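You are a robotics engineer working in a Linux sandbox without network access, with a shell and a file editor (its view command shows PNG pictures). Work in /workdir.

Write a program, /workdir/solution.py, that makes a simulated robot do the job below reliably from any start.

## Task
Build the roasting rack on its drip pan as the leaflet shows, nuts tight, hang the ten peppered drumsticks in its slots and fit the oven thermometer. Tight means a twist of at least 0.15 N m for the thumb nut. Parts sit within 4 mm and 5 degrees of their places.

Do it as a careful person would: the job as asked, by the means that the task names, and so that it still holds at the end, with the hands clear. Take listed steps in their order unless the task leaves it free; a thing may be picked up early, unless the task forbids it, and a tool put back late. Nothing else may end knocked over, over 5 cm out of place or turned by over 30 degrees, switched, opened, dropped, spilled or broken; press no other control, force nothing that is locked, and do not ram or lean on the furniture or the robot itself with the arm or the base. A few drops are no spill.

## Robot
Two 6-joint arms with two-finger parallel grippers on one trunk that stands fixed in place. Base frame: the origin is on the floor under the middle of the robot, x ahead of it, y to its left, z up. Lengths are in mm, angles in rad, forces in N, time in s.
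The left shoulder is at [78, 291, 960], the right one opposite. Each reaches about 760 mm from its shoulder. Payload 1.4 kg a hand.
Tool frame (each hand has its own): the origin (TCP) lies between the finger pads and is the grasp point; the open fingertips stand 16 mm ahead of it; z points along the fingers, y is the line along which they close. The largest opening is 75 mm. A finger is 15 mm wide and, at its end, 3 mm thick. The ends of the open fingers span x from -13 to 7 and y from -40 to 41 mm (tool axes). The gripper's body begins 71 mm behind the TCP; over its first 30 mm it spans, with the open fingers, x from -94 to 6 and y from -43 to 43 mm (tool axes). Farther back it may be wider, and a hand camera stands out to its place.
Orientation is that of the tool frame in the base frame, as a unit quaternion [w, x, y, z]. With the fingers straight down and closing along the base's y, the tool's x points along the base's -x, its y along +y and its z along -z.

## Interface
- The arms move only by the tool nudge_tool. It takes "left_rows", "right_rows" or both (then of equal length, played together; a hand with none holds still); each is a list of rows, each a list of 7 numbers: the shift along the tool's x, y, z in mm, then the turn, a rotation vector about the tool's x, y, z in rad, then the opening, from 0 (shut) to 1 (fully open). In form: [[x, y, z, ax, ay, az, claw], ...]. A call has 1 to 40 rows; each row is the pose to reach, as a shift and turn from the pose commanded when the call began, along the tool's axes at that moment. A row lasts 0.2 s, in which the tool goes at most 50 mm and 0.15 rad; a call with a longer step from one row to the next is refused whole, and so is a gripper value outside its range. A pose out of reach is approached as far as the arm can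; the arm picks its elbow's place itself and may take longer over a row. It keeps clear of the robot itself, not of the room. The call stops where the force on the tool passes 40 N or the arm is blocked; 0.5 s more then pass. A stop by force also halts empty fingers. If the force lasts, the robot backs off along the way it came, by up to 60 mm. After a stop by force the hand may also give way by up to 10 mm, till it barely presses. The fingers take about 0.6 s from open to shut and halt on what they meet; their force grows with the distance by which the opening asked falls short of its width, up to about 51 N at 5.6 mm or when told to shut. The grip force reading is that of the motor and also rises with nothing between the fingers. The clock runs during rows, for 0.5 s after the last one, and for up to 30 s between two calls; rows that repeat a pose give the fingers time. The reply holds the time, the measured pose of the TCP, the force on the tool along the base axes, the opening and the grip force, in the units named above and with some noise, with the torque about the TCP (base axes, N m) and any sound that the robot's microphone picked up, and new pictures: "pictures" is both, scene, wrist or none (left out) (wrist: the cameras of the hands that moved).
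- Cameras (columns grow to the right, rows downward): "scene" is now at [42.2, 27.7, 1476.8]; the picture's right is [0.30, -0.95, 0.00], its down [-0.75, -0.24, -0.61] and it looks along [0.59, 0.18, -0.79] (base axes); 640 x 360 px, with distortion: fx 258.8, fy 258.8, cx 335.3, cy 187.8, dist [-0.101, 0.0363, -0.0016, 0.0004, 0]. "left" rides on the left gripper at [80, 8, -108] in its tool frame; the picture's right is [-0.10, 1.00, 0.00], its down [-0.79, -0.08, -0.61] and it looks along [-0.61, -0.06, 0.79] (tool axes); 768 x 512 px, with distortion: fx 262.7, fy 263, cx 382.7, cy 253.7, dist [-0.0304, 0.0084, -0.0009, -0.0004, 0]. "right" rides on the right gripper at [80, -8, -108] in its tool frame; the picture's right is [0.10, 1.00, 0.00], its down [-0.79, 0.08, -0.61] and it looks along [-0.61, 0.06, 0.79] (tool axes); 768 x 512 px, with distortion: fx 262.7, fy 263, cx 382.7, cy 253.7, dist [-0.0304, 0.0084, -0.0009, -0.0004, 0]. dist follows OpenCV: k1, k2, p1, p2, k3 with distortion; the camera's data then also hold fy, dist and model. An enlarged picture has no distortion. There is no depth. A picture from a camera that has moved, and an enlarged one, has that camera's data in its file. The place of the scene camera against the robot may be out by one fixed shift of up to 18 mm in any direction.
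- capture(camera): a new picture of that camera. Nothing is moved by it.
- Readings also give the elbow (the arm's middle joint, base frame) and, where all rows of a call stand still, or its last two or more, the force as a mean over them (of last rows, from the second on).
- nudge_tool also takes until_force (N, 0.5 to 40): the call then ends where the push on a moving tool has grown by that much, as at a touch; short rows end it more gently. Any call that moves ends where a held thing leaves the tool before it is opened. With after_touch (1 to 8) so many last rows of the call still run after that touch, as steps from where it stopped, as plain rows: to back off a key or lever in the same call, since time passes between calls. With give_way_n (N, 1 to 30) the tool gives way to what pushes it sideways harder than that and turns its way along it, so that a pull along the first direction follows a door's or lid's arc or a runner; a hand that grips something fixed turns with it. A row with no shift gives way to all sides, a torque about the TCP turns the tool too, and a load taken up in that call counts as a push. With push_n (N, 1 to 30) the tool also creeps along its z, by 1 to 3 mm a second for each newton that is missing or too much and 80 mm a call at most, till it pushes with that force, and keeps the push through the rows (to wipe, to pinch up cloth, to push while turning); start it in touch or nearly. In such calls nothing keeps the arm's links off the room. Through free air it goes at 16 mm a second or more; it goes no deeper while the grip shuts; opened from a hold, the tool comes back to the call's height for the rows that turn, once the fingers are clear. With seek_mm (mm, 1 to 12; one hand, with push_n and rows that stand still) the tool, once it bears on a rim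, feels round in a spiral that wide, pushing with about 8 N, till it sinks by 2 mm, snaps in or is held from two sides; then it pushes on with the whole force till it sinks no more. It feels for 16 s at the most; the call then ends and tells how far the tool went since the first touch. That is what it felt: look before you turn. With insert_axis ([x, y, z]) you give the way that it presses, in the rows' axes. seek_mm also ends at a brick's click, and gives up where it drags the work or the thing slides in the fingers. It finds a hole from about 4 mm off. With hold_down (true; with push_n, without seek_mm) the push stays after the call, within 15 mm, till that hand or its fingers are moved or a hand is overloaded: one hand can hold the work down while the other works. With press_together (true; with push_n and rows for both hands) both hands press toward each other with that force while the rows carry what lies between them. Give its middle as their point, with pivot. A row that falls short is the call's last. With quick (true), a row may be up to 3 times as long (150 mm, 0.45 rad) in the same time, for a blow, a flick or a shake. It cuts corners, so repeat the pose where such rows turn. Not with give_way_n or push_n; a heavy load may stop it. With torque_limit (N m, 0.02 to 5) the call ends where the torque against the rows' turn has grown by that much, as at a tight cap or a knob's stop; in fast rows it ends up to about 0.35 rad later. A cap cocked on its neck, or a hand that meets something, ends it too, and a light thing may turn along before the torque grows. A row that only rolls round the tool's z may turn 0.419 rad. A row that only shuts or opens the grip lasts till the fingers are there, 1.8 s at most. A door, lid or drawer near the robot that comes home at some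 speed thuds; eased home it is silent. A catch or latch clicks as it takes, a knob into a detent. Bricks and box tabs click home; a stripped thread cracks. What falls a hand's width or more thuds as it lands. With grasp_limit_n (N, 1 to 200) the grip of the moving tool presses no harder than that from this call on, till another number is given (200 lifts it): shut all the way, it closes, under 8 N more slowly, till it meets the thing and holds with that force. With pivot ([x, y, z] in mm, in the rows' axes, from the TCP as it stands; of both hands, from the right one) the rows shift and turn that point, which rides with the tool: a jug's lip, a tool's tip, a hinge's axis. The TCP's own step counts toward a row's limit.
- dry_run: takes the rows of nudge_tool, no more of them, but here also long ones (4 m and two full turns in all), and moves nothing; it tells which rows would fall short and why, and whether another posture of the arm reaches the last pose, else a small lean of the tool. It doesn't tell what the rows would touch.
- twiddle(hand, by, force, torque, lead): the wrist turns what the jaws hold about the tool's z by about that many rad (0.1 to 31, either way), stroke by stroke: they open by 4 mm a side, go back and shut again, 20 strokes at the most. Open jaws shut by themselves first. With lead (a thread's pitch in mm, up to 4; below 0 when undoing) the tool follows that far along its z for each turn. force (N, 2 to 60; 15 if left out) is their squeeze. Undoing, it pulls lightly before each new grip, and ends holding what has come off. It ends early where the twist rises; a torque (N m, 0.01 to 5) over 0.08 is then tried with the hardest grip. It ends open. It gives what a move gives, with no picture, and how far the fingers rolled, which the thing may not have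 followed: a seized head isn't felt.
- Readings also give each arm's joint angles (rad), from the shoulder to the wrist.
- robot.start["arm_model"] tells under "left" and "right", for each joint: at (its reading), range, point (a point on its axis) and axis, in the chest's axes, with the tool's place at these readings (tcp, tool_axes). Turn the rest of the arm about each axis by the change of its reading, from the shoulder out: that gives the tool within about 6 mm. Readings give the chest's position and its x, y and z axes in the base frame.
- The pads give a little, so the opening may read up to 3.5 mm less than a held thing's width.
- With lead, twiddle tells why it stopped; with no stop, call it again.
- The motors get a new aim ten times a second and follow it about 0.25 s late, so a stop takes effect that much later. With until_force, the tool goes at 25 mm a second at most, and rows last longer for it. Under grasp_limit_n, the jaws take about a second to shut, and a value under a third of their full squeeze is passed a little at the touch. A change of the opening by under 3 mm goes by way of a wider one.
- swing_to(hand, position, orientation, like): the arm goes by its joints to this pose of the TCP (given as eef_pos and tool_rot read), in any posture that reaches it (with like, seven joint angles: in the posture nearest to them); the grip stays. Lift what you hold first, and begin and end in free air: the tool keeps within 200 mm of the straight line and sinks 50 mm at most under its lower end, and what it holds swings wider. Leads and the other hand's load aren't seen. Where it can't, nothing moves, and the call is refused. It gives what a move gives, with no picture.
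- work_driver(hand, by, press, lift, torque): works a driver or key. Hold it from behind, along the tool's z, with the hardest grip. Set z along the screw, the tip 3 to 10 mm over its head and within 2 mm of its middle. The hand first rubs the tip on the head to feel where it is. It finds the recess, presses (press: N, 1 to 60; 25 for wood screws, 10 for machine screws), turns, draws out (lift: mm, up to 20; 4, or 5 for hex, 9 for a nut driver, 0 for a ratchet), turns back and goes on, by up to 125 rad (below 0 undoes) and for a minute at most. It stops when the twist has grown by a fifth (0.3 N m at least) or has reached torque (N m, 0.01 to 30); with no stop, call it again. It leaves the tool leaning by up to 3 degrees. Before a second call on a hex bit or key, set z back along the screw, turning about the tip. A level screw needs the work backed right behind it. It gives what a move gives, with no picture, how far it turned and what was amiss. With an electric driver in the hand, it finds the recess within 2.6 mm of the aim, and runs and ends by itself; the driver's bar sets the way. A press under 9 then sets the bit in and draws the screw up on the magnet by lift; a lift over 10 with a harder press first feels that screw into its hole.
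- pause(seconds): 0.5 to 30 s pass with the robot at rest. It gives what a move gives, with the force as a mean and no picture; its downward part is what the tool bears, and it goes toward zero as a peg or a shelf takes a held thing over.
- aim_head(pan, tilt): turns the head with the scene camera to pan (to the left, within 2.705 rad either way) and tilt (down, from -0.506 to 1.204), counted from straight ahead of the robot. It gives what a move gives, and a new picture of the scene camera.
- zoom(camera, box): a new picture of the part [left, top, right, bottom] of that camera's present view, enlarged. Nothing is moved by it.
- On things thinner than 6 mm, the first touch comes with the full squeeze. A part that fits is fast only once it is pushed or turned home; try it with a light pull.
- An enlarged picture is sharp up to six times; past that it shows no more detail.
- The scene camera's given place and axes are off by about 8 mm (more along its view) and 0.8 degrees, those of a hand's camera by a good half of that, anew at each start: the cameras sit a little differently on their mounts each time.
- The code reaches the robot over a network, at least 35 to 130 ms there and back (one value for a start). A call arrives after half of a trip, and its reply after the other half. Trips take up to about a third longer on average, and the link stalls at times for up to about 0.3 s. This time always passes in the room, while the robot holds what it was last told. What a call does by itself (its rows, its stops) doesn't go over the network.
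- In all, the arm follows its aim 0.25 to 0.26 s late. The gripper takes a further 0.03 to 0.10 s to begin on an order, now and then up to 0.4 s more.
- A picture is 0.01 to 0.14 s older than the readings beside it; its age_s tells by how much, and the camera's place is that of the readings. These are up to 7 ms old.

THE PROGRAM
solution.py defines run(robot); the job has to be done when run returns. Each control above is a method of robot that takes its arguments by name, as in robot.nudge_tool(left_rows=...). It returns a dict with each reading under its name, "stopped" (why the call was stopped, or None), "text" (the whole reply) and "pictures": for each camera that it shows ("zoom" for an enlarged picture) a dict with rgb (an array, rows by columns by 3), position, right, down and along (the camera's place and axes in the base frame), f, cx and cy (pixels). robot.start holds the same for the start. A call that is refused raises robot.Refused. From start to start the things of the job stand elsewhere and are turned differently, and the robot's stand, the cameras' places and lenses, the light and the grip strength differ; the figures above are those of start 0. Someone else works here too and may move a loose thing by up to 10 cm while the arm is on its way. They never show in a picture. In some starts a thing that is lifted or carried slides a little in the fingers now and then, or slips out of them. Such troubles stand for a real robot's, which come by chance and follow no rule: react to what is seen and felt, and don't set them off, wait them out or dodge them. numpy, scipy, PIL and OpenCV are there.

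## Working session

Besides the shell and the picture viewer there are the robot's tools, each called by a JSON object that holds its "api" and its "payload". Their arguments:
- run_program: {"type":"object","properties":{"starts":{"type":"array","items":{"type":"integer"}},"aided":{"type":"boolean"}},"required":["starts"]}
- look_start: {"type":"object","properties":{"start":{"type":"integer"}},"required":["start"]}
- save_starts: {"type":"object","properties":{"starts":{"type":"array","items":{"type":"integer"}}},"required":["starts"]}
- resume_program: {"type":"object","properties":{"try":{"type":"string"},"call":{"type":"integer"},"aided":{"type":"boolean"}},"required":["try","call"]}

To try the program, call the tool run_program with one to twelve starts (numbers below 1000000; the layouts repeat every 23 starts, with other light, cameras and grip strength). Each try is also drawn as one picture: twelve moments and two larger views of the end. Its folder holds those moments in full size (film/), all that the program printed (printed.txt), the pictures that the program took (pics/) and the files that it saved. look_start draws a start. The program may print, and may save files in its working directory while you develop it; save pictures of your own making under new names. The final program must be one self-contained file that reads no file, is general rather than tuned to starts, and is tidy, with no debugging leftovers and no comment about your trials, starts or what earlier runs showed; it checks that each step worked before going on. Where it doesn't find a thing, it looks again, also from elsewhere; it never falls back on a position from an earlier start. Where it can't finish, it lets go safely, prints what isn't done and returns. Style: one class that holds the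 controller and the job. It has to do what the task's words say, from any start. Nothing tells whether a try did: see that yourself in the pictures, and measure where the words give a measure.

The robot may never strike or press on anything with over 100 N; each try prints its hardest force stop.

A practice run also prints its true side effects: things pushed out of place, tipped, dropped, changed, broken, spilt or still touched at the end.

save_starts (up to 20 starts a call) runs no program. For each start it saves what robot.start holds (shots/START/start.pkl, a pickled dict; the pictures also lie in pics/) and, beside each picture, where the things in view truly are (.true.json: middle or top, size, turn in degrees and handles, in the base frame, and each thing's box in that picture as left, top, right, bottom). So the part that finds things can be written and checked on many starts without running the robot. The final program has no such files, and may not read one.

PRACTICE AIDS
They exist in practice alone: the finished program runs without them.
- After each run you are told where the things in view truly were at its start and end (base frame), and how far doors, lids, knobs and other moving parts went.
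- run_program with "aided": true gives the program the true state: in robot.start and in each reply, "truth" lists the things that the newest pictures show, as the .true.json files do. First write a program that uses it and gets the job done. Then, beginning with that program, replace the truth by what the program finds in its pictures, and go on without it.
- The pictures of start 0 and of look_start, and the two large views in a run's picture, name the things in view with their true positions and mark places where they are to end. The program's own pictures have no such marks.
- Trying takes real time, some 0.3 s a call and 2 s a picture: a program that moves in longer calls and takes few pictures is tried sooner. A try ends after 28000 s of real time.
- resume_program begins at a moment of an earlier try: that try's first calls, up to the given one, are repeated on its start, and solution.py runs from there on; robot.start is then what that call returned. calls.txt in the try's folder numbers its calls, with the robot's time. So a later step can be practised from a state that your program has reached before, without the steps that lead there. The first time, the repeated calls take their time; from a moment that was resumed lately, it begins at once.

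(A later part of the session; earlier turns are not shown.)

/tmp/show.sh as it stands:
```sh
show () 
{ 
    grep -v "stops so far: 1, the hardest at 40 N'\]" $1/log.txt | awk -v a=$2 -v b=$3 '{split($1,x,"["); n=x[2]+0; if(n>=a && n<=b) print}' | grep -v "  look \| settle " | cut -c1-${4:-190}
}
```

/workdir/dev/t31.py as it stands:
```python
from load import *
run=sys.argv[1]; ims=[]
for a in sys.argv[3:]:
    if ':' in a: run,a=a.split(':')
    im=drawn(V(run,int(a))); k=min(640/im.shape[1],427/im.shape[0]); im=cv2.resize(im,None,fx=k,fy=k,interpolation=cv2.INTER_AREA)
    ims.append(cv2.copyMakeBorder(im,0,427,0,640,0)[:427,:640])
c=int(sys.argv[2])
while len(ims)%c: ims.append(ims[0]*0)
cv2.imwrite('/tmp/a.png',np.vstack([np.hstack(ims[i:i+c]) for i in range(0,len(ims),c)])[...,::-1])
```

```bash
cd /workdir/runs; . /tmp/show.sh; show 023_start113 420 700 200 | grep -v "  run\|  test" | head -150
```

```text
[422 878s]   plumb 11>-0 aim [-142.   45.] from [ 0.3 -0.2 11.1] to [-0.3 -0.5  0.5] F [3. 4. 5.]
[423 879s]   plumb -0>-6 aim [-142.   45.] from [-0.3 -0.5  0.5] to [0.8 1.2 0. ] F [4. 6. 9.]
[425 879s]   hold 55 0.93 [ 0.1 -0.  -0.1] [ 0.   1.3 -0. ] w 21.3 tilt 1.1
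[432 890s]   fitted nut scene 0.52 [-142.5   44.9  913. ] off [ 0.5 -0.1 -0.3] [ 0.  0. -0.] TRUE []
[432 890s] STEP nut [-143.  -45.  907.]
[432 890s] PICK right nut [  64.  -298.9  759.7] t1 y143 at 10.0 d9 h-1 l20 r0 -> [-143.  -45.  913.] t0 h45 l20 r0
[435 896s]   close True [  62.6 -299.2  761.4] t0 y160
[439 904s]   picked True right [  58.5 -299.8  808.3] F [-0.1  0.1 -4.3] w 21.9
[440 906s]   ! nudge_tool ['stopped in row 7 (right hand): the held thing left the tool; the commanded pose is now the measured one']
[440 906s] RECOVER <run_path>.Trouble: the right arm was stopped: stopped in row 7 (right hand): the held thing left the tool; the commanded pose is now the measured one ['insist', 'fit', 'fit', 'fit'
[446 916s] STEP nut [-143.  -45.  907.]
[460 917s] stock nut [  32.9 -280.1  762.1] t58 y-86
[460 917s] stock thermometer [-156.  -379.6  771.8] t91 y-105
[460 917s] PICK right nut [  32.9 -280.1  762.1] t58 y-86 at 10.0 d9 h93 l27 r0 -> [-143.  -45.  913.] t0 h-59 l-30 r0
[463 927s]   close True [  33.9 -284.9  762.9] t57 y-83
[467 937s]   picked True right [  34.2 -288.7  809.9] F [ 0.6  0.1 -3.1] w 21.4
[470 943s]   hold 32 0.64 [ 2.5 -0.3 -6. ] [-0.3 -4.6 -0.4] w 21.4 tilt 5.2
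[473 946s]   mouth 660 0.88 [0. 0. 0.]
[476 952s]   plumb 11>-0 aim [-143.  -45.] from [-0.5  0.1 10. ] to [0.4 0.1 7.4] F [ 1. -0.  6.]
[481 963s]   plumb 11>-0 aim [-142.3  -45.4] from [-0.2  0.3  8.7] to [ 1.1 -0.9  7.8] F [3. 1. 4.]
[486 974s]   plumb 11>-0 aim [-143.5  -44. ] from [ 0.4  0.2 11.5] to [0.3 0.5 7.7] F [2. 1. 6.]
[489 980s]   plumb 11>-0 aim [-141.8  -45.7] from [ 0.2  0.  10.3] to [-1.5  1.8  7.9] F [-3. -1.  4.]
[493 983s]   hold 21 0.51 [ 0.7 -0.2 -0.5] [0. 0. 0.] w 21.3 tilt 0.1
[496 986s]   mouth 638 0.86 [0. 0. 0.]
[500 995s]   plumb 11>-0 aim [-144.3  -45.6] from [-0.5 -0.1  9.9] to [-0.2  1.7  8.4] F [ 1. -0.  6.]
[505 1006s]   plumb 11>-0 aim [-141.6  -44.3] from [-0.6  2.8 15.6] to [-2.3  3.3  8. ] F [ 1. -2.  7.]
[510 1017s]   plumb 11>-0 aim [-141.6  -44.3] from [-1.5  0.8  8.8] to [-2.1  2.4  8.4] F [4. 2. 6.]
[515 1029s]   plumb 11>-0 aim [-141.5  -44.3] from [ 0.2 -1.8  8.9] to [-0.1  3.2  8.8] F [4. 1. 5.]
[519 1032s]   hold 22 0.54 [ 0.6 -0.2 -0.8] [0.  0.5 0.1] w 21.3 tilt 0.4
[522 1034s]   mouth 636 0.86 [0. 0. 0.]
[527 1046s]   plumb 11>-0 aim [-141.7  -44.3] from [-0.  -0.6 10.1] to [-0.7  1.8  9.5] F [ 6. -1.  6.]
[532 1057s]   plumb 11>-0 aim [-143.4  -45.9] from [-0.6 -0.   9.8] to [-0.3  0.7  9.1] F [-1. -1.  6.]
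[537 1068s]   plumb 11>-0 aim [-144.7  -44.6] from [ 0.5 -0.8 10. ] to [-0.6  4.9  9.8] F [ 4. -0.  6.]
[540 1074s]   plumb 11>-0 aim [-145.   -44.6] from [-0.4  0.3 11. ] to [-0.   1.4  9.5] F [ 3. -1.  6.]
[544 1077s]   hold 24 0.59 [-0.7  0.1 -0.3] [-0.2 -2.8 -0.4] w 21.3 tilt 2.9
[547 1079s]   mouth 646 0.87 [0. 0. 0.]
[552 1090s]   plumb 11>-0 aim [-141.1  -44. ] from [-0.7 -1.1  9.7] to [-0.6  0.3  9.2] F [2. 1. 5.]
[557 1102s]   plumb 11>-0 aim [-144.4  -44. ] from [-0.1  0.6  9.7] to [ 1.5 -0.6  9.1] F [ 0. -0.  6.]
[562 1113s]   plumb 11>-0 aim [-141.2  -43.9] from [-0.4 -0.2  9.6] to [-0.2  2.   9.6] F [0. 1. 6.]
[566 1122s]   plumb 11>-0 aim [-142.9  -46.3] from [ 0.5  0.2 11.2] to [0.4 0.7 9. ] F [2. 2. 5.]
[570 1125s]   hold 19 0.50 [ 0.2 -0.   0.1] [ 0.  -0.2  0. ] w 21.3 tilt 0.6
[573 1127s]   mouth 654 0.88 [0. 0. 0.]
[578 1139s]   plumb 11>-0 aim [-143.4  -47. ] from [ 1.8 -1.1 10.9] to [ 0.8  0.9 10.4] F [ 1. -0.  6.]
[583 1150s]   plumb 11>-0 aim [-144.  -47.] from [-0.5 -0.1 11. ] to [-1.   3.9 10.8] F [3. 0. 6.]
[586 1156s]   plumb 11>-0 aim [-143.4  -46.8] from [-0.3  0.4 10.7] to [ 0.2  0.4 10.3] F [-0.  0.  4.]
[591 1168s]   plumb 11>-0 aim [-141.7  -43.2] from [-0.9 -0.3 10.5] to [-0.6  0.2 10.6] F [ 4. -0.  7.]
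[595 1170s]   hold 19 0.49 [-0.2 -0.   0.5] [-0. -0. -0.] w 21.3 tilt 0.2
[598 1173s]   mouth 637 0.87 [0. 0. 0.]
[603 1184s]   plumb 11>-0 aim [-141.5  -42.8] from [ 0.2  2.2 16.3] to [-0.5  5.9 15.3] F [ 2. -2.  9.]
[608 1195s]   plumb 11>-0 aim [-141.3  -42.9] from [-0.3  3.2 15.7] to [-0.5  6.8 15.1] F [ 2. -2. 11.]
[613 1206s]   plumb 11>-0 aim [-141.2  -42.7] from [-1.   3.2 15.8] to [-1.3  6.3 15.1] F [ 3. -1. 10.]
[618 1218s]   plumb 11>-0 aim [-143.2  -47.6] from [-0.4  0.3  9.8] to [-1.2  3.1  8.7] F [ 4. -0. 10.]
[622 1221s]   hold 18 0.46 [-0.4  0.1  0.3] [0.  0.2 0. ] w 21.4 tilt 1.2
[625 1223s]   mouth 656 0.88 [0. 0. 0.]
[630 1235s]   plumb 11>-0 aim [-140.9  -43.5] from [-1.2 -0.3  9.6] to [-0.9  1.   9.3] F [ 0. -0.  7.]
[635 1246s]   plumb 11>-0 aim [-140.8  -42.5] from [-1.  -0.   9.9] to [-1.   0.4  9.2] F [ 0. -0.  7.]
[640 1257s]   plumb 11>-0 aim [-140.4  -42.6] from [-0.9 -1.1  9.4] to [-1.   0.8  9. ] F [-1.  0.  6.]
[645 1268s]   plumb 11>-0 aim [-140.1  -43.8] from [-0.8 -0.   9.9] to [-0.8  1.7  9.6] F [-1.  1.  5.]
[646 1270s] RECOVER <run_path>.Trouble: a nut does not go into its place ['insist', 'fit', 'fit', 'fit', 'push_in', 'mate']
[655 1293s] STEP nut [-143.  -45.  907.]
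[655 1293s] PICK right nut [  33.9 -284.9  762.9] t57 y-83 at 10.0 d9 h95 l27 r1 -> [-143.  -45.  913.] t0 h150 l-30 r0
[661 1301s]   close True [  43.3 -276.2  762.6] t58 y-83
[661 1301s]   picked False right [  37.5 -298.5  821.7] F [-7.4  0.4 -0.7] w 40.3
[661 1301s] PICK right nut [  43.3 -276.2  762.6] t58 y-83 at 10.0 d9 h93 l37 r4 -> [-143.  -45.  913.] t0 h150 l-19 r0
[666 1307s]   close True [  44.  -276.9  762.8] t57 y-85
[671 1319s]   picked True right [  45.5 -279.6  808.4] F [ 5.1 -0.3 -3.6] w 21.5
[672 1322s]   ! nudge_tool ['stopped in row 10 (right hand): the held thing left the tool; the commanded pose is now the measured one']
[672 1322s] RECOVER <run_path>.Trouble: the right arm was stopped: stopped in row 10 (right hand): the held thing left the tool; the commanded pose is now the measured one ['insist', 'fit', 'fit', 'fi
[679 1334s] STEP nut [-143.  -45.  907.]
[693 1336s] stock nut [  55.8 -136.   762.2] t58 y-10
[693 1336s] stock thermometer [-156.  -379.6  771.8] t91 y-105
[693 1336s] PICK right nut [  55.8 -136.   762.2] t58 y-10 at 10.0 d9 h-10 l32 r0 -> [   5. -511.  752.] t90 h-120 l0 r0
[698 1357s]   close True [  55.1 -132.1  763. ] t58 y-5
```

```bash
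cd /workdir/dev; ls ../runs/023_start113/v | awk '$1>"0460" && $1<"0500"' | tr '\n' ' '; python t31.py 023_start113 3 463 469 470 473 492 493
```

```text
0460.pkl 0462.pkl 0463.pkl 0469.pkl 0470.pkl 0471.pkl 0472.pkl 0473.pkl 0492.pkl 0493.pkl 0494.pkl 0495.pkl 0496.pkl 
```

View /tmp/a.png

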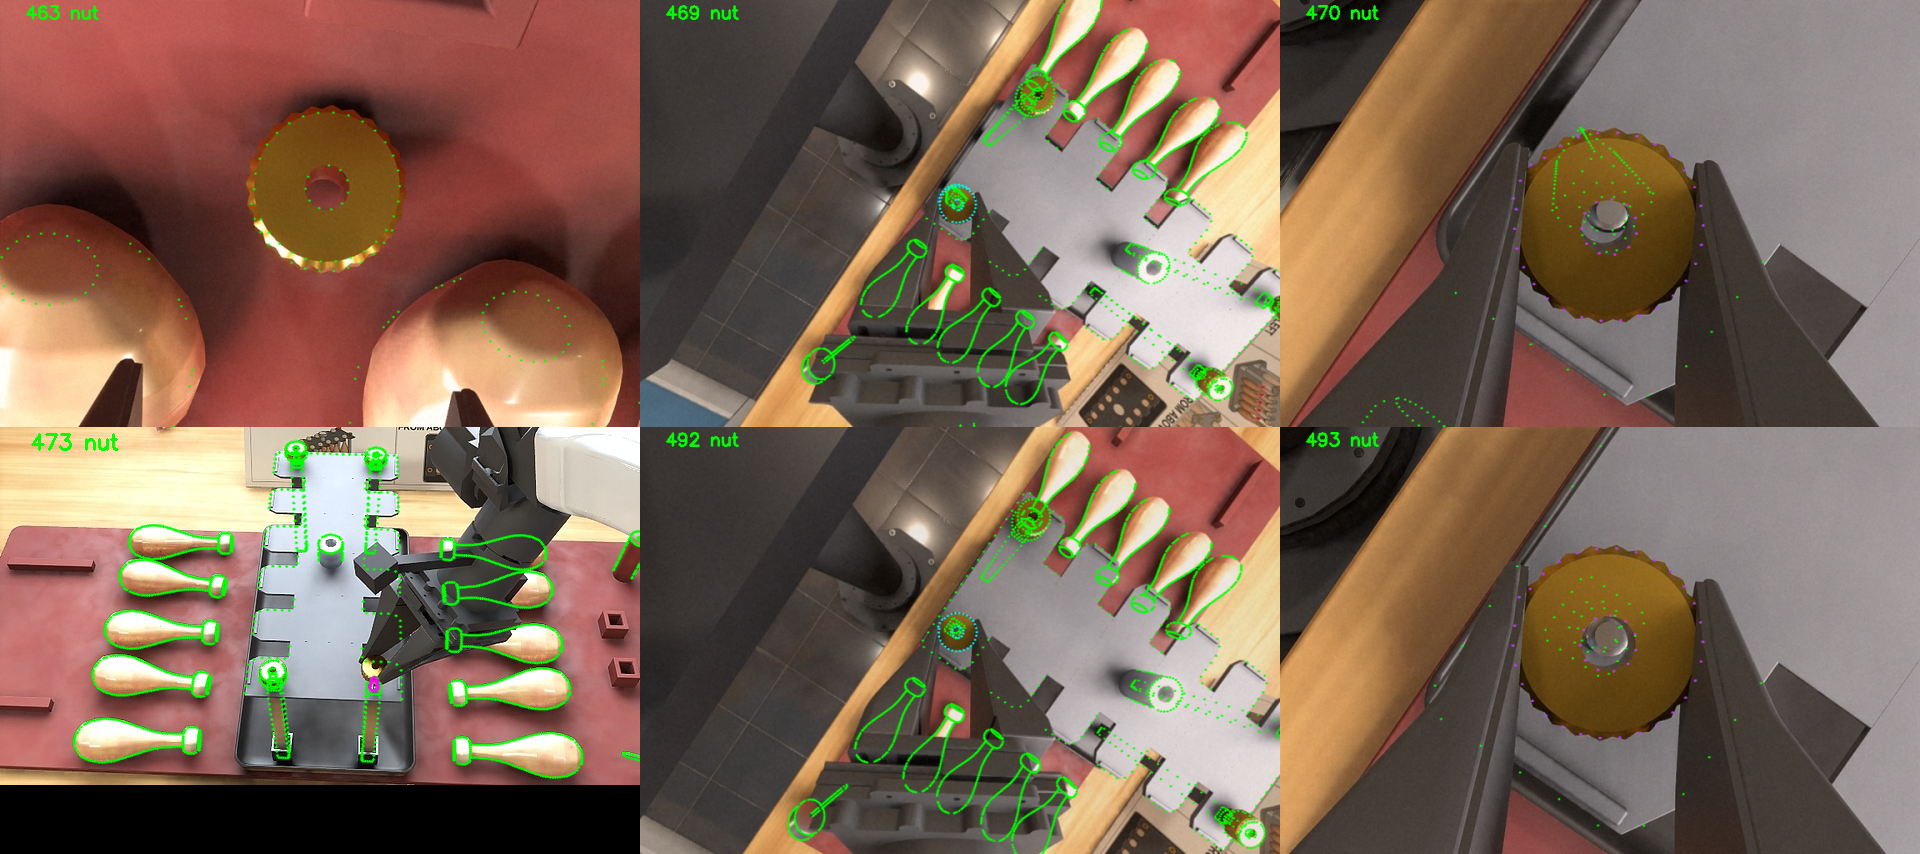

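```bash
cd /workdir/runs; grep -n "REGRASP_COST" ../src/a_geo.py; for d in 023_* 020_* 018_*; do awk -v d=$d 'function out(){if(p!="") print d, p, "|", h, "| plumbs", n, r; p=""} /PICK/{out(); if($0~/nut.*-> \[ ?-?143/ && $0~/ l-[0-9]+ r[-0-9]+$/){p=substr($0,index($0,"] t")+2,80); h=""; n=0; r=""}} /STEP|strokes/{out()} /  hold/{if(h=="")h=substr($0,index($0,"hold")+5,45)} /plumb 11/{n++} /RECOVER/{r="REC"} /picked False/{p=""}' $d/log.txt; done | cut -c1-200; . /tmp/show.sh;  show 023_start95 380 600 200 | grep -v "  run\|  test" | cut -c1-150 | head -90
```

```text
32:FULL_OPENING, JAW_ROOM, REGRASP_COST = 75.0, 16.0, 1.5
023_start112 t1 y116 at 10.0 d9 h0 l-9 r0 -> [-143.   45.  913.] t0 h-59 l-9 r0 | 8 0.15 [ 0.8 -0.1  1. ] [-0.1  1.6 -0. ] w 22 | plumbs 2 
023_start112 t59 y-90 at 10.0 d9 h90 l18 r0 -> [-143.  -45.  913.] t0 h-59 l-40 r0 | 20 0.41 [ 1.7 -0.   1.9] [-0.   0.8 -0.1] w 2 | plumbs 1 
023_start113 t58 y-86 at 10.0 d9 h93 l27 r0 -> [-143.  -45.  913.] t0 h-59 l-30 r0 | 32 0.64 [ 2.5 -0.3 -6. ] [-0.3 -4.6 -0.4] w 2 | plumbs 28 REC
023_start113 t58 y-83 at 10.0 d9 h93 l37 r4 -> [-143.  -45.  913.] t0 h150 l-19 r0 |  | plumbs 0 REC
023_start113 t90 y-120 at 10.0 d9 h59 l40 r0 -> [-143.  -45.  913.] t0 h-75 l-50 r0 | 35 0.69 [-1.9 -0.2  2.3] [-0.  -2.  -0.1] w 2 | plumbs 5 
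023_start114 t90 y120 at 10.0 d9 h-60 l40 r0 -> [-143.   45.  913.] t0 h90 l-50 r0 | 10 0.19 [ 1.7 -0.1  1. ] [ 0.1 -1.5  0.5] w 2 | plumbs 17 
023_start114 t3 y-88 at 10.0 d9 h-93 l-13 r0 -> [-143.  -45.  913.] t0 h-45 l-9 r0 |  | plumbs 0 REC
023_start114 t9 y-121 at 10.0 d9 h50 l-11 r1 -> [-143.  -45.  913.] t0 h-45 l-19 r0 | 45 0.79 [-0.1 -0.   3.1] [0.1 1.4 0.1] w 22.6 | plumbs 1 
023_start147 t58 y88 at 10.0 d9 h-92 l27 r1 -> [-143.   45.  913.] t0 h-59 l-30 r0 | 15 0.30 [-2.1 -0.3 -2.4] [ 1.6 -2.9 -2. ] w 2 | plumbs 17 
023_start95 t90 y150 at 10.0 d11 h-29 l40 r-15 -> [-143.   45.  913.] t0 h75 l-50 r0 | 20 0.37 [ 0.4 -0.2  0.1] [0.2 0.1 0.6] w 22.4 | plumbs 1 
023_start95 t58 y99 at 10.0 d9 h-84 l17 r5 -> [-143.  -45.  913.] t0 h-59 l-40 r0 | 26 0.57 [-0.6 -0.  -1. ] [0.1 2.3 0.1] w 21.4 | plumbs 28 REC
023_start95 t59 y101 at 10.0 d9 h-78 l39 r0 -> [-143.  -45.  913.] t0 h165 l-19 r0 |  | plumbs 0 REC
023_start95 t57 y146 at 10.0 d9 h-33 l37 r0 -> [-143.  -45.  913.] t0 h165 l-19 r0 | 21 0.40 [-0.1 -1.1 -0.9] [5.7 2.1 5. ] w 22.1 | plumbs 3 
020_start50 t1 y131 at 10.0 d14 h115 l-10 r0 -> [-143.  -45.  913.] t0 h-59 l-9 r0 |  | plumbs 0 REC
020_start50 t1 y131 at 10.0 d14 h115 l-10 r0 -> [-143.  -45.  913.] t0 h-59 l-9 r0 |  | plumbs 0 REC
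020_start50 t1 y131 at 10.0 d14 h115 l-10 r0 -> [-143.  -45.  913.] t0 h-59 l-9 r0 |  | plumbs 0 REC
020_start50 t1 y131 at 10.0 d14 h115 l-10 r0 -> [-143.  -45.  913.] t0 h-59 l-9 r0 |  | plumbs 0 REC
020_start50 t1 y131 at 10.0 d14 h115 l-10 r0 -> [-143.  -45.  913.] t0 h-59 l-9 r0 |  | plumbs 0 REC
020_start50 t1 y131 at 10.0 d14 h115 l-10 r0 -> [-143.  -45.  913.] t0 h-59 l-9 r0 |  | plumbs 0 REC
020_start50 t1 y131 at 10.0 d14 h115 l-10 r0 -> [-143.  -45.  913.] t0 h-59 l-9 r0 |  | plumbs 0 REC
020_start53 t90 y90 at 10.0 d9 h-89 l40 r0 -> [-143.  -45.  913.] t0 h-59 l-50 r0 | 39 0.74 [-1.2 -0.   2. ] [-0.   6.7 -0.1] w 2 | plumbs 27 
018_start20 t17 y-173 at 10.0 d11 h-10 l-14 r5 -> [-143.   45.  913.] t0 h-59 l-30 r0 | 31 0.49 [ 5.4 -0.1 -0.1] [ 1.4 15.2  1.1] w 2 | plumbs 2 
018_start20 t44 y-93 at 10.0 d9 h86 l14 r0 -> [-143.  -45.  913.] t0 h-59 l-30 r0 | 40 0.98 [-3.1  1.  -0.3] [-7.4 -7.3  2.9] w 2 | plumbs 5 
[380 766s]   picked True right [ -93.4 -512.4  806.5] F [ 2.2 -1.1 -4.1] w 21.4
[383 771s]   hold 26 0.57 [-0.6 -0.  -1. ] [0.1 2.3 0.1] w 21.4 tilt 2.3
[386 773s]   mouth 608 0.85 [0. 0. 0.]
[390 781s]   plumb 11>-0 aim [-143.  -45.] from [ 0.   0.5 10.8] to [1.4 2.4 9.3] F [-0. -0.  5.]
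[395 792s]   plumb 11>-0 aim [-143.2  -45.7] from [1.  0.4 8.9] to [-0.5  2.   9.5] F [ 3. -1.  5.]
[400 803s]   plumb 11>-0 aim [-143.6  -45.8] from [ 0.4 -1.   9.6] to [-0.5  2.   9.8] F [3. 0. 5.]
[405 814s]   plumb 11>-0 aim [-143.6  -45.3] from [-0.1 -0.4  8.2] to [-0.8  1.9 10. ] F [6. 1. 3.]
[409 817s]   hold 26 0.59 [ 1.9 -0.9 -1.8] [-0.1  4.5 -0.3] w 21.1 tilt 4.1
[412 819s]   mouth 595 0.84 [0. 0. 0.]
[417 830s]   plumb 11>-0 aim [-143.  -45.] from [-1.   0.7 12.6] to [-2.   3.8 12. ] F [ 3. -0.  7.]
[422 841s]   plumb 11>-0 aim [-142.7  -45. ] from [-0.5  0.6 12.5] to [-1.2  3.2 11.9] F [ 2. -0.  8.]
[425 847s]   plumb 11>-0 aim [-142.9  -45.5] from [ 0.3  0.2 12.4] to [-1.3  3.9 11.6] F [-0. -1.  8.]
[430 858s]   plumb 11>-0 aim [-143.8  -46. ] from [ 0.3  1.6 12.1] to [-1.   3.7 11.2] F [3. 1. 8.]
[434 861s]   hold 30 0.71 [-1.5  0.  -0.1] [-0.1 -4.1 -0.1] w 21.1 tilt 5.1
[437 863s]   mouth 577 0.84 [0. 0. 0.]
[442 875s]   plumb 11>-0 aim [-141.6  -45.3] from [-1.3 -0.1 11.1] to [-2.3  2.2 11.1] F [ 0. -0.  7.]
[447 886s]   plumb 11>-0 aim [-141.2  -45.2] from [-0.8  0.  11. ] to [-1.7  2.9 11. ] F [2. 0. 7.]
[452 897s]   plumb 11>-0 aim [-144.6  -45.3] from [ 1.3 -0.  10.9] to [-1.   3.2 11.2] F [-0. -0.  6.]
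[457 908s]   plumb 11>-0 aim [-144.5  -45.4] from [ 0.3 -0.1 10.9] to [-1.4  3.7 10.9] F [-1.  0.  8.]
[462 912s] PAN [ 1.8 -1.2] 0.17 total [ 1.8 -1.2] 0.17
[464 912s]   hold 19 0.44 [0.4 0.1 0.9] [-0.2  3.6 -0.3] w 21.1 tilt 2.2
[467 914s]   mouth 583 0.82 [0. 0. 0.]
[470 920s]   plumb 11>-0 aim [-141.6  -44. ] from [ 0.2 -0.  11. ] to [-1.7  3.6 10.1] F [ 3. -1.  9.]
[473 926s]   plumb 11>-0 aim [-143.7  -46.5] from [ 0.5  0.1 11.2] to [-0.6  4.2 10.2] F [2. 0. 8.]
[477 934s]   plumb 11>-0 aim [-142.2  -43.4] from [ 0.1 -0.3 10.8] to [-1.5  2.8  9.9] F [ 2. -1.  9.]
[482 945s]   plumb 11>-0 aim [-145.   -46.8] from [ 1.6 -0.1 10.9] to [-0.3  4.2 10.1] F [ 1. -1.  8.]
[486 948s]   hold 24 0.60 [-0.6  0.  -0.4] [-0.  -2.5 -0. ] w 21.1 tilt 3.4
[489 950s]   mouth 599 0.83 [0. 0. 0.]
[494 962s]   plumb 11>-0 aim [-140.7  -45.4] from [-0.5 -0.3 10.9] to [-1.8  2.5 10.1] F [1. 0. 7.]
[499 972s]   plumb 11>-0 aim [-145.4  -44.9] from [ 1.5  0.4 10.7] to [ 0.3  2.8 10.1] F [ 0. -0.  8.]
[504 983s]   plumb 11>-0 aim [-145.1  -45.3] from [ 0.4  1.  10.9] to [-0.7  2.7  9.8] F [ 0. -1.  8.]
[509 994s]   plumb 11>-0 aim [-140.5  -44.9] from [-1.5  0.6 10.7] to [-1.5  2.  10.3] F [-1. -0.  8.]
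[513 997s]   hold 26 0.62 [ 0.5  0.  -0.2] [-0.1  1.8 -0.1] w 21.1 tilt 0.5
[516 999s]   mouth 596 0.84 [0. 0. 0.]
[521 1011s]   plumb 11>-0 aim [-145.   -45.8] from [ 1.2 -0.5  9.7] to [-0.4  4.2  9.7] F [4. 0. 8.]
[526 1022s]   plumb 11>-0 aim [-145.6  -45.9] from [ 0.8  0.6 10. ] to [-1.4  3.6  9.4] F [ 4. -0.  7.]
[529 1027s]   plumb 11>-0 aim [-146.3  -45.8] from [ 0.3 -0.3  9.5] to [-1.2  3.2  9.5] F [ 1. -1.  6.]
[534 1038s]   plumb 11>-0 aim [-140.2  -44.8] from [-2.2 -0.6  9.7] to [-3.   2.6  9.5] F [2. 0. 7.]
[538 1041s]   hold 20 0.47 [-0.5 -0.  -0.3] [-0. -2. -0.] w 21.1 tilt 2.4
[541 1043s]   mouth 605 0.84 [0. 0. 0.]
[546 1054s]   plumb 11>-0 aim [-140.2  -45.1] from [-1.1 -0.3 10.8] to [-2.1  3.2 10.6] F [ 0. -1.  6.]
[551 1065s]   plumb 11>-0 aim [-146.3  -44.2] from [ 0.6  3.  17.3] to [-1.8  7.8 16.5] F [ 2. -0. 11.]
[556 1076s]   plumb 11>-0 aim [-140.4  -44.1] from [-1.3  3.9 16.9] to [-1.7  7.  16. ] F [ 1. -1. 10.]
[561 1087s]   plumb 11>-0 aim [-143.3  -42.9] from [-2.1  4.3 16.9] to [-3.4  7.7 16.3] F [ 2. -2. 11.]
[562 1088s] RECOVER <run_path>.Trouble: a nut does not go into its place ['insist', 'fit', 'fit', 'fit', 'push_in', 'mate']
[570 1103s] STEP nut [-143.  -45.  907.]
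[570 1103s] PICK right nut [ -94.8 -511.7  758.1] t57 y96 at 10.0 d9 h-85 l37 r1 -> [-143.  -45.  913.] t0 h165 l-19 r0
[575 1109s]   close True [ -98.7 -496.6  760.5] t61 y102
[575 1109s]   picked False right [-104.2 -484.5  802.9] F [-0.1 -0.7  1.9] w 40.3
[575 1109s] PICK right nut [ -98.7 -496.6  760.5] t61 y102 at 10.0 d9 h-79 l11 r3 -> [-143.  -45.  913.] t0 h-75 l-50 r0
[580 1115s]   close True [-100.5 -507.1  754.8] t58 y92
[580 1115s]   picked False right [-105.  -493.1  816.3] F [-2.6  2.6  0.7] w 40.3
[580 1115s] PICK right nut [-100.5 -507.1  754.8] t58 y92 at 10.0 d9 h-83 l37 r-6 -> [-143.  -45.  913.] t0 h165 l-19 r0
[585 1120s]   close True [ -99.1 -496.6  759.3] t59 y101
[585 1120s]   picked False right [-104.3 -484.2  807.4] F [ 3.4 -1.3 -2. ] w 40.3
[585 1120s] PICK right nut [ -99.1 -496.6  759.3] t59 y101 at 10.0 d9 h-78 l39 r0 -> [-143.  -45.  913.] t0 h165 l-19 r0
[590 1126s]   close True [-100.3 -496.6  759.8] t63 y102
[595 1138s] RECOVER <run_path>.Trouble: the fingers shut to 0.0 mm on a nut ['insist', 'fit', 'fit', 'fit', 'push_in', 'bring', 'pick_up', 'pick_up']
[600 1144s] STEP nut [-143.  -45.  907.]
```

```bash
cd /workdir/runs; . /tmp/show.sh; show 023_start112 40 431 150 | awk '/plumb/{n++; if(n%4!=1) next} {print}' | head -120
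```

```text
[46 88s] gains right [117. 100. 103.]
[47 93s] STEP leg [143.  45. 754.]
[47 93s] PICK right leg [  31.2 -334.4  897.8] t1 y27 at 115.0 d6 h0 l19 r0 -> [-143.  -45.  754.] t0 h90 l20 r0
[50 97s]   close True [  30.5 -334.4  898. ] t1 y32
[54 106s]   picked True right [  29.2 -334.5  941.5] F [-0.2 -0.1 -3.2] w 11.0
[57 110s]   hold 78 0.91 [-1.6 -0.1  1.2] [-0.1 -0.9 -0.7] w 11.0 tilt 0.5
[58 110s]   mouth 62 0.67 [-0.2  1.  -0.8]
[63 122s]   plumb 29>18 aim [-143.2  -44. ] from [-0.4 -0.6 27.7] to [ 0.3 -1.6 20. ] F [0. 1. 3.]
[68 129s] PICK left leg [-143.  -45.  902.] t0 y0 at 115.0 d6 h-90 l29 r0 -> [143.  45. 754.] t0 h0 l29 r0
[72 140s]   close True [-143.1  -43.7  902.5] t0 y157
[76 148s]   picked True left [-143.8  -41.9  945.8] F [-0.2 -0.3 -4.3] w 11.0
[79 152s]   hold 65 0.83 [-2.6 -0.7  1.2] [ 0.7 -1.1  0.7] w 11.0 tilt 1.3
[80 152s]   mouth 69 0.75 [ 2.   0.1 -1.3]
[86 166s]   plumb 18>6 aim [145.   45.1] from [ 0.1  0.2 20.5] to [0.1 0.4 6.3] F [10. -5.  0.]
[94 178s]   fitted leg scene 0.36 [143.3  45.6 753.8] off [ 0.3  0.6 -0.2] [0.1 0.  0.6] TRUE [([143.0, 45.0, 837.0], 91.0, 0)]
[94 178s] STEP leg [143. -45. 754.]
[94 178s] PICK right leg [  31.2 -399.4  897.8] t1 y27 at 115.0 d6 h89 l-50 r0 -> [143. -45. 754.] t0 h-90 l-50 r0
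[98 186s]   close True [  30.9 -398.9  897.7] t0 y82
[102 195s]   picked True right [  31.5 -395.5  937.8] F [-0.3  0.9 -3. ] w 11.2
[106 205s]   hold 52 0.65 [2.9 2.9 0.7] [-1.5  0.4 -0. ] w 11.2 tilt 1.2
[109 207s]   mouth 790 0.81 [0. 0. 0.]
[124 241s]   plumb 29>18 aim [142.7 -45.1] from [ 0.6 -1.  29.7] to [ 2.4  2.3 26.3] F [-11.  -2.   2.]
[132 252s]   hold 59 0.72 [-0.3  0.1  0.2] [-0.2 -0.1  0. ] w 11.2 tilt 0.5
[135 254s]   mouth 788 0.81 [0. 0. 0.]
[148 283s]   plumb 29>18 aim [141.9 -45.5] from [ 0.2  0.2 29. ] to [ 1.9  5.1 27.2] F [5. 2. 3.]
[156 294s]   hold 62 0.76 [-0.  0.  0.] [-0.1 -0.   0. ] w 11.2 tilt 0.4
[159 296s]   mouth 783 0.82 [0. 0. 0.]
[172 325s]   plumb 29>18 aim [143.3 -45.3] from [-1.6 -0.8 27.4] to [ 1.6  3.9 26.7] F [-5. -1.  2.]
[181 339s]   hold 63 0.77 [-0.2  0.  -0. ] [-0.1 -0.1  0. ] w 11.2 tilt 0.2
[184 341s]   mouth 789 0.82 [0. 0. 0.]
[197 370s]   plumb 29>18 aim [143.1 -43.2] from [ 0.5 -0.2 29. ] to [ 3.3  1.9 26.4] F [0. 1. 3.]
[206 384s]   hold 63 0.77 [-0.1  0.  -0.1] [-0.  -0.1  0. ] w 11.2 tilt 0.1
[209 386s]   mouth 787 0.82 [0. 0. 0.]
[220 410s]   plumb 29>18 aim [140.9 -45.2] from [-2.2  0.5 27.4] to [ 1.8  0.9 26.8] F [5. 1. 2.]
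[229 424s]   hold 64 0.78 [-0.1 -0.  -0.7] [ 0.  -0.2 -0. ] w 11.2 tilt 0.7
[232 427s]   mouth 786 0.82 [0. 0. 0.]
[247 462s]   plumb 29>18 aim [140.2 -45.4] from [ 0.5  0.9 31.8] to [ 0.5  1.9 26.7] F [-7. -1.  2.]
[254 470s]   hold 42 0.53 [-6.3 -0.4 -9.2] [ 0.1 -5.8  0.1] w 11.2 tilt 6.0
[257 472s]   mouth 771 0.81 [0. 0. 0.]
[272 506s]   plumb 29>18 aim [143.7 -44.7] from [ 0.4 -0.1 29.2] to [ 1.3  5.4 27.7] F [9. 1. 2.]
[278 519s] RECOVER <run_path>.Trouble: a leg does not go into its place ['insist', 'fit', 'fit', 'fit', 'push_in', 'mate']
[282 528s]   hold 48 0.65 [1.6 0.1 2.6] [-0.2  2.8  0. ] w 11.2 tilt 2.7
[285 530s]   mouth 762 0.81 [0. 0. 0.]
[300 564s]   plumb 29>18 aim [  30.7 -400. ] from [ 0.   0.3 29.6] to [ 1.1 -0.5 23.8] F [-0.  1.  6.]
[309 578s]   hold 40 0.53 [3.  0.2 7. ] [ 0.  2. -0.] w 11.2 tilt 2.6
[310 578s]   mouth 10 1.00 [ 2.3 -1.   0.2]
[323 607s]   plumb 29>18 aim [  33.6 -401.8] from [-0.3 -0.2 28.9] to [-0.2 -0.3 22.1] F [-1.  1.  4.]
[331 618s]   hold 42 0.54 [-1.7 -0.  -2.5] [-0.1 -0.9  0.1] w 11.2 tilt 0.3
[334 620s]   mouth 782 0.81 [0. 0. 0.]
[341 634s]   plumb 6>-6 aim [  30.8 -399.8] from [-1.1 -0.8  7.5] to [-0.1 -0.9  0.5] F [-0.  0.  3.]
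[347 646s] STEP leg [143. -45. 754.]
[347 646s] PICK right leg [ -34.4 -333.8  897.8] t1 y63 at 100.0 d11 h0 l39 r0 -> [143. -45. 754.] t0 h0 l40 r0
[350 651s]   close True [ -33.9 -333.9  898.1] t0 y68
[354 660s]   picked True right [ -41.5 -336.2  931.8] F [-4.   0.9 -5.3] w 11.2
[357 664s]   hold 55 0.76 [-0.7  0.1  1.7] [-0.4 -0.7 -0.6] w 11.2 tilt 0.9
[358 664s]   mouth 66 0.72 [ 1.7 -0.3 -1.3]
[370 690s]   plumb 6>-6 aim [144.9 -45. ] from [ 0.2 -0.9  8.4] to [ 0.6 -0.9  0.2] F [3. 3. 6.]
[377 701s]   fitted leg scene 0.33 [143.6 -44.8 753.6] off [ 0.6  0.2 -0.4] [-0.1 -0.  -0.1] TRUE [([143.0, -44.0, 837.0], -90.0, 0)]
[377 701s] STEP leg [-143.   45.  754.]
[377 701s] PICK right leg [  30.9 -398.9  897.7] t0 y82 at 115.0 d6 h0 l19 r0 -> [-143.   45.  754.] t0 h90 l20 r0
[380 706s]   close True [  32.8 -400.7  898.3] t0 y-131
[385 718s]   picked True right [  31.8 -400.   942.7] F [-1.7  0.  -4.4] w 11.2
[388 722s]   hold 65 0.76 [-1.1 -0.3  0.2] [-0.1 -0.9 -0.9] w 11.2 tilt 0.5
[389 722s]   mouth 48 0.55 [-0.1 -0.8 -0.6]
[401 748s]   plumb 6>-6 aim [-143.    44.9] from [ 1.9 -0.8  7.9] to [ 1.9 -0.2  1.2] F [3. 3. 7.]
[408 759s]   fitted leg scene 0.36 [-143.    44.8  753.4] off [ 0.  -0.2 -0.6] [-0.1 -0.   0. ] TRUE [([-143.0, 45.0, 837.0], -1.0, 0)]
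[408 759s] STEP leg [-143.  -45.  754.]
[408 759s] PICK right leg [ -33.8 -399.4  897.8] t1 y27 at 115.0 d6 h0 l9 r0 -> [-143.  -45.  754.] t0 h90 l9 r0
[411 763s]   close True [ -34.4 -399.2  898.5] t0 y24
[415 772s]   picked True right [ -35.2 -399.6  942.7] F [-1.1  1.5 -3.3] w 11.0
[418 776s]   hold 67 0.80 [-1.8 -0.3  0.7] [ 0.  -1.1 -1.1] w 11.0 tilt 0.9
[419 776s]   mouth 57 0.62 [-0.   0.5  0.1]
[431 797s]   fitted leg scene 0.39 [-143.7  -45.   754.5] off [-0.7  0.   0.5] [-0.1  0.  -0.6] TRUE [([-143.0, -45.0, 837.0], -1.0, 0)]
[431 797s] STEP plate [  0.   0. 907.]
[431 797s] PICK left plate [  1.  364.7 763.7] t0 y100 at 16.0 d6 h0 l30 r0 -> [  0.   0. 907.] t0 h0 l29 r0
```

```bash
cd /workdir/runs; . /tmp/show.sh; show 023_start113 1015 1145 260 | head -60; grep -A1 "\[1044 " 023_start113/log.txt | head -2;  show 023_start121 722 800 200
```

```text
[1020 1976s]   fitted drumstick scene 0.33 [ 51.1 -43.6 907.1] off [-2.9  0.9  0.1] [ 0.1 -0.2 -1.2] TRUE [([52.0, -43.0, 858.0], 75.0, 0)]
[1021 1983s]   aim_hand [ 54. -44. 915.] right
[1023 1983s]   fitted drumstick right 0.38 [ 52.6 -42.4 905.8] off [-1.4  2.1 -1.2] [ -0.3   0.3 -14.9] TRUE [([52.0, -43.0, 858.0], 75.0, 0)]
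[1023 1983s] STEP drumstick [  0.  -44.5 907. ]
[1023 1983s] PICK right drumstick [ -62.2 -232.   768.3] t93 y94 at 8.0 d8 h94 l27 r0 -> [  0. -44. 907.] t0 h82 l29 r0
[1028 1989s]   close True [ -66.  -231.8  766.9] t91 y93
[1033 2004s]   picked True right [ -66.2 -221.3  936.9] F [-3.4 -0.4 -4.8] w 26.6
[1036 2005s]   hold 89 0.68 [ 1.3 -0.6  2.5] [-0.9  2.5  0.9] w 26.6 tilt 2.2
[1036 2005s]   straight h82 l29 r0 -> h82 l23 r0 askew 0.9 kn [-0.5 -0.7  8.1]
[1038 2008s]   hold 87 0.69 [ 0.1  0.3 -0.1] [-0.5 -0.5  0.5] w 26.6 tilt 0.4
[1038 2008s]   straight h82 l23 r0 -> h82 l23 r0 askew 0.5 kn [-0.3 -0.5  7.9]
[1044 2016s]   ! nudge_tool ['stops so far: 1, the hardest at 40 N', 'stopped in row 3 (right hand): the force on the tool passed its limit at 40 N (the readings are from after the stop); the commanded pose is now the measured one']
[1044 2016s] RECOVER <run_path>.Trouble: the right arm was stopped: stopped in row 3 (right hand): the force on the tool passed its limit at 40 N (the readings are from after the stop); the commanded pose is now the measured one ['insist', 'fit', 'fit', 'fit',
[1053 2035s] STEP drumstick [  0.  -44.5 907. ]
[1053 2035s] PICK right drumstick [  74.6 -231.7  768.3] t93 y94 at 8.0 d8 h93 l36 r0 -> [  0. -44. 907.] t0 h75 l29 r0
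[1058 2043s]   close True [  72.8 -233.8  766.3] t91 y87
[1062 2056s]   picked True right [  72.9 -225.4  941.1] F [-3.3  0.9 -3.7] w 26.2
[1063 2056s]   hold 97 0.72 [ 1.5 -0.7  3.7] [-0.2 10.4  0.8] w 26.2 tilt 9.8
[1063 2056s]   straight h75 l29 r0 -> h74 l40 r0 askew 0.1 kn [-3.1 -0.8  8.9]
[1065 2059s]   hold 98 0.74 [-0.5  0.2  0.9] [-0.3  0.6  0.6] w 26.2 tilt 1.1
[1065 2059s]   straight h74 l40 r0 -> h74 l40 r0 askew 0.0 kn [-3.7 -0.7  9.8]
[1078 2082s]   fitted drumstick scene 0.32 [ -0.1 -42.4 907.3] off [-0.1  2.1  0.3] [-0.1 -0.1 19.9] TRUE [([1.0, -44.0, 858.0], 77.0, 0)]
[1078 2082s] STEP drumstick [-54.  -44.5 907. ]
[1078 2082s] PICK right drumstick [ -66.  -231.8  766.9] t91 y93 at 8.0 d8 h93 l28 r0 -> [-54. -44. 907.] t0 h90 l29 r0
[1083 2090s]   close True [ -88.4 -223.1  768. ] t90 y78
[1083 2090s]   picked False right [ -72.1 -158.   818.2] F [ 1.4 -0.3  2.3] w 44.3
[1083 2090s] PICK right drumstick [ -88.4 -223.1  768. ] t90 y78 at 8.0 d8 h77 l29 r0 -> [-54. -44. 907.] t0 h90 l29 r0
[1088 2095s]   close True [ -88.3 -221.6  767.9] t91 y79
[1093 2110s]   picked True right [ -87.  -211.5  936.3] F [-0.5  0.2 -3.6] w 26.2
[1094 2110s]   hold 94 0.74 [ 2.3 -0.5  3. ] [-0.9  0.8  0.8] w 26.2 tilt 1.6
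[1094 2110s]   straight h90 l29 r0 -> h90 l20 r-1 askew 0.0 kn [ 1.8 -0.6  9.8]
[1096 2112s]   hold 91 0.74 [-0.6  0.1  0.4] [-0.8  0.5  1. ] w 26.2 tilt 0.8
[1096 2112s]   straight h90 l20 r-1 -> h90 l21 r-1 askew 0.0 kn [ 1.1 -0.6 10.3]
[1110 2135s]   fitted drumstick scene 0.32 [-55.9 -44.4 906.5] off [-1.9  0.1 -0.5] [ 0.  -0.2 -0.7] TRUE [([-56.0, -43.0, 858.0], 92.0, 0)]
[1110 2135s] STEP drumstick [-108.   -44.5  907. ]
[1110 2135s] PICK right drumstick [ 134.  -232.   768.3] t93 y87 at 8.0 d8 h87 l16 r-15 -> [-108.  -44.  907.] t0 h37 l20 r0
[1113 2142s]   close True [ 132.3 -233.2  768.2] t94 y85
[1119 2159s]   picked True right [ 131.5 -224.6  933.7] F [-2.2  0.3 -4.3] w 24.9
[1122 2160s]   hold 56 0.41 [ 1.8  1.1 -2.4] [-11.9   6.1  -0.3] w 24.9 tilt 10.3
[1122 2160s]   straight h37 l20 r0 -> h37 l32 r-4 askew 14.5 kn [ 0.7 -0.1  6.7]
[1127 2168s]   hold 83 0.61 [ 1.9  0.6 -2.6] [-11.9  18.7  -1.3] w 25.1 tilt 19.8
[1127 2168s]   straight h37 l32 r-4 -> h37 l32 r-4 askew 18.8 kn [ 0.6 -0.6  5.9]
[1127 2168s] RECOVER <run_path>.Trouble: a drumstick hangs askew ['insist', 'fit', 'fit', 'fit', 'hang_drumstick']
[1135 2186s] STEP drumstick [-108.   -44.5  907. ]
[1135 2186s] PICK right drumstick [ 132.3 -233.2  768.2] t94 y85 at 8.0 d8 h70 l36 r-1 -> [-108.  -44.  907.] t0 h37 l20 r0
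[1140 2194s]   close True [ 130.8 -222.   768.4] t97 y78
[1140 2194s]   picked False right [ 135.  -162.   814.9] F [-9.5 -1.6  0.2] w 44.1
[1140 2194s] RECOVER <run_path>.Trouble: no drumstick is within reach ['insist', 'fit', 'fit', 'fit', 'hang_drumstick', 'bring', 'next_move', 'clearing_move']
[1143 2202s] STEP drumstick [-108.   -44.5  907. ]
[1143 2202s]   reclaim?
[1044 2016s]   ! nudge_tool ['stops so far: 1, the hardest at 40 N', 'stopped in row 3 (right hand): the force on the tool passed its limit at 40 N (the readings are from after the stop); the commanded pose is now the measured one']
[1044 2016s] RECOVER <run_path>.Trouble: the right arm was stopped: stopped in row 3 (right hand): the force on the tool passed its limit at 40 N (the readings are from after the stop); the commanded pose is now the measured one ['insist', 'fit', 'fit', 'fit', 'hang_drumstick', 'settle', 'settle', 'follow', 'send']
[722 1378s] CHECKPOINT hung 722
[722 1378s] STEP thermometer [  0.   0. 866.]
[722 1378s] PICK right thermometer [ 171.8 -350.3  762. ] t90 y60 at 74.0 d6 h59 l9 r0 -> [-150.  145.  750.] t72 h34 l28 r14
[727 1415s]   close True [ 163.5 -345.   770.5] t90 y60
[727 1415s]   picked False right [ 171.1 -353.7  818. ] F [-9.9 -0.7 -0.2] w 60.1
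[727 1415s] PICK right thermometer [ 163.5 -345.   770.5] t90 y60 at 74.0 d6 h60 l10 r0 -> [-150.  145.  750.] t72 h34 l28 r14
[730 1447s]   close True [ 165.  -343.5  769.5] t89 y60
[734 1458s]   picked True right [ 163.8 -342.4  852.5] F [-0.6 -0.3 -3.7] w 42.1
[734 1458s] RECOVER <run_path>.Trouble: no free way for the right arm ['insist', 'fit', 'fit', 'fit', 'push_in', 'bring', 'set_down', 'travel', 'route', 'route', 'route', 'route']
[742 1495s] STEP thermometer [  0.   0. 866.]
[742 1495s] PICK right thermometer [ 165.  -343.5  769.5] t89 y60 at 74.0 d6 h60 l10 r0 -> [-125.  120.  750.] t72 h55 l28 r-14
[745 1530s]   close True [ 166.7 -341.9  769.7] t89 y61
[749 1540s]   picked True right [ 165.8 -341.7  853. ] F [ 0.1 -0.4 -3.1] w 42.1
[749 1540s] RECOVER <run_path>.Trouble: no free way for the right arm ['insist', 'fit', 'fit', 'fit', 'push_in', 'bring', 'set_down', 'travel', 'route', 'route', 'route', 'route']
[757 1572s] STEP thermometer [  0.   0. 866.]
[757 1572s] PICK right thermometer [ 166.7 -341.9  769.7] t89 y61 at 74.0 d6 h60 l10 r0 -> [ -60. -145.  750.] t72 h-30 l28 r0
[762 1609s]   close True [ 166.2 -340.9  768.6] t89 y61
[768 1625s]   picked True right [ 166.2 -339.7  849.7] F [-0.6 -0.9 -2.3] w 42.1
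[774 1636s] PICK right thermometer [   0.  -180.   772.8] t72 y-30 at 74.0 d6 h-25 l-31 r14 -> [  0.   0. 866.] t0 h45 l40 r0
[777 1640s]   close True [   0.4 -179.1  772.3] t73 y-30
[781 1650s]   picked True right [   3.6 -180.9  857.3] F [ 1.  -0.4 -3. ] w 42.5
[784 1655s]   hold 104 0.63 [ 0.5  0.8 -0.3] [-0.2 -0.3  0.4] w 42.5 tilt 0.7
[785 1655s]   mouth 71 0.88 [0.7 0.3 0.3]
[790 1666s]   plumb 72>61 aim [0.7 0.3] from [-1.2  0.1 70.8] to [ 0.1 -0.7 61.6] F [-0.  0. -1.]
[791 1668s]   plumb 61>44 aim [0.7 0.3] from [ 0.1 -0.7 61.6] to [ 0.1 -1.  44.3] F [-1.  0.  2.]
[792 1670s]   plumb 44>28 aim [0.7 0.3] from [ 0.1 -1.  44.3] to [-0.8 -0.9 27.9] F [0. 1. 2.]
[793 1671s]   plumb 28>11 aim [0.7 0.3] from [-0.8 -0.9 27.9] to [-0.6 -1.  10.1] F [-2. -1.  1.]
[794 1673s]   plumb 11>-6 aim [0.7 0.3] from [-0.6 -1.  10.1] to [0.9 2.4 2.8] F [1. 2. 7.]
```

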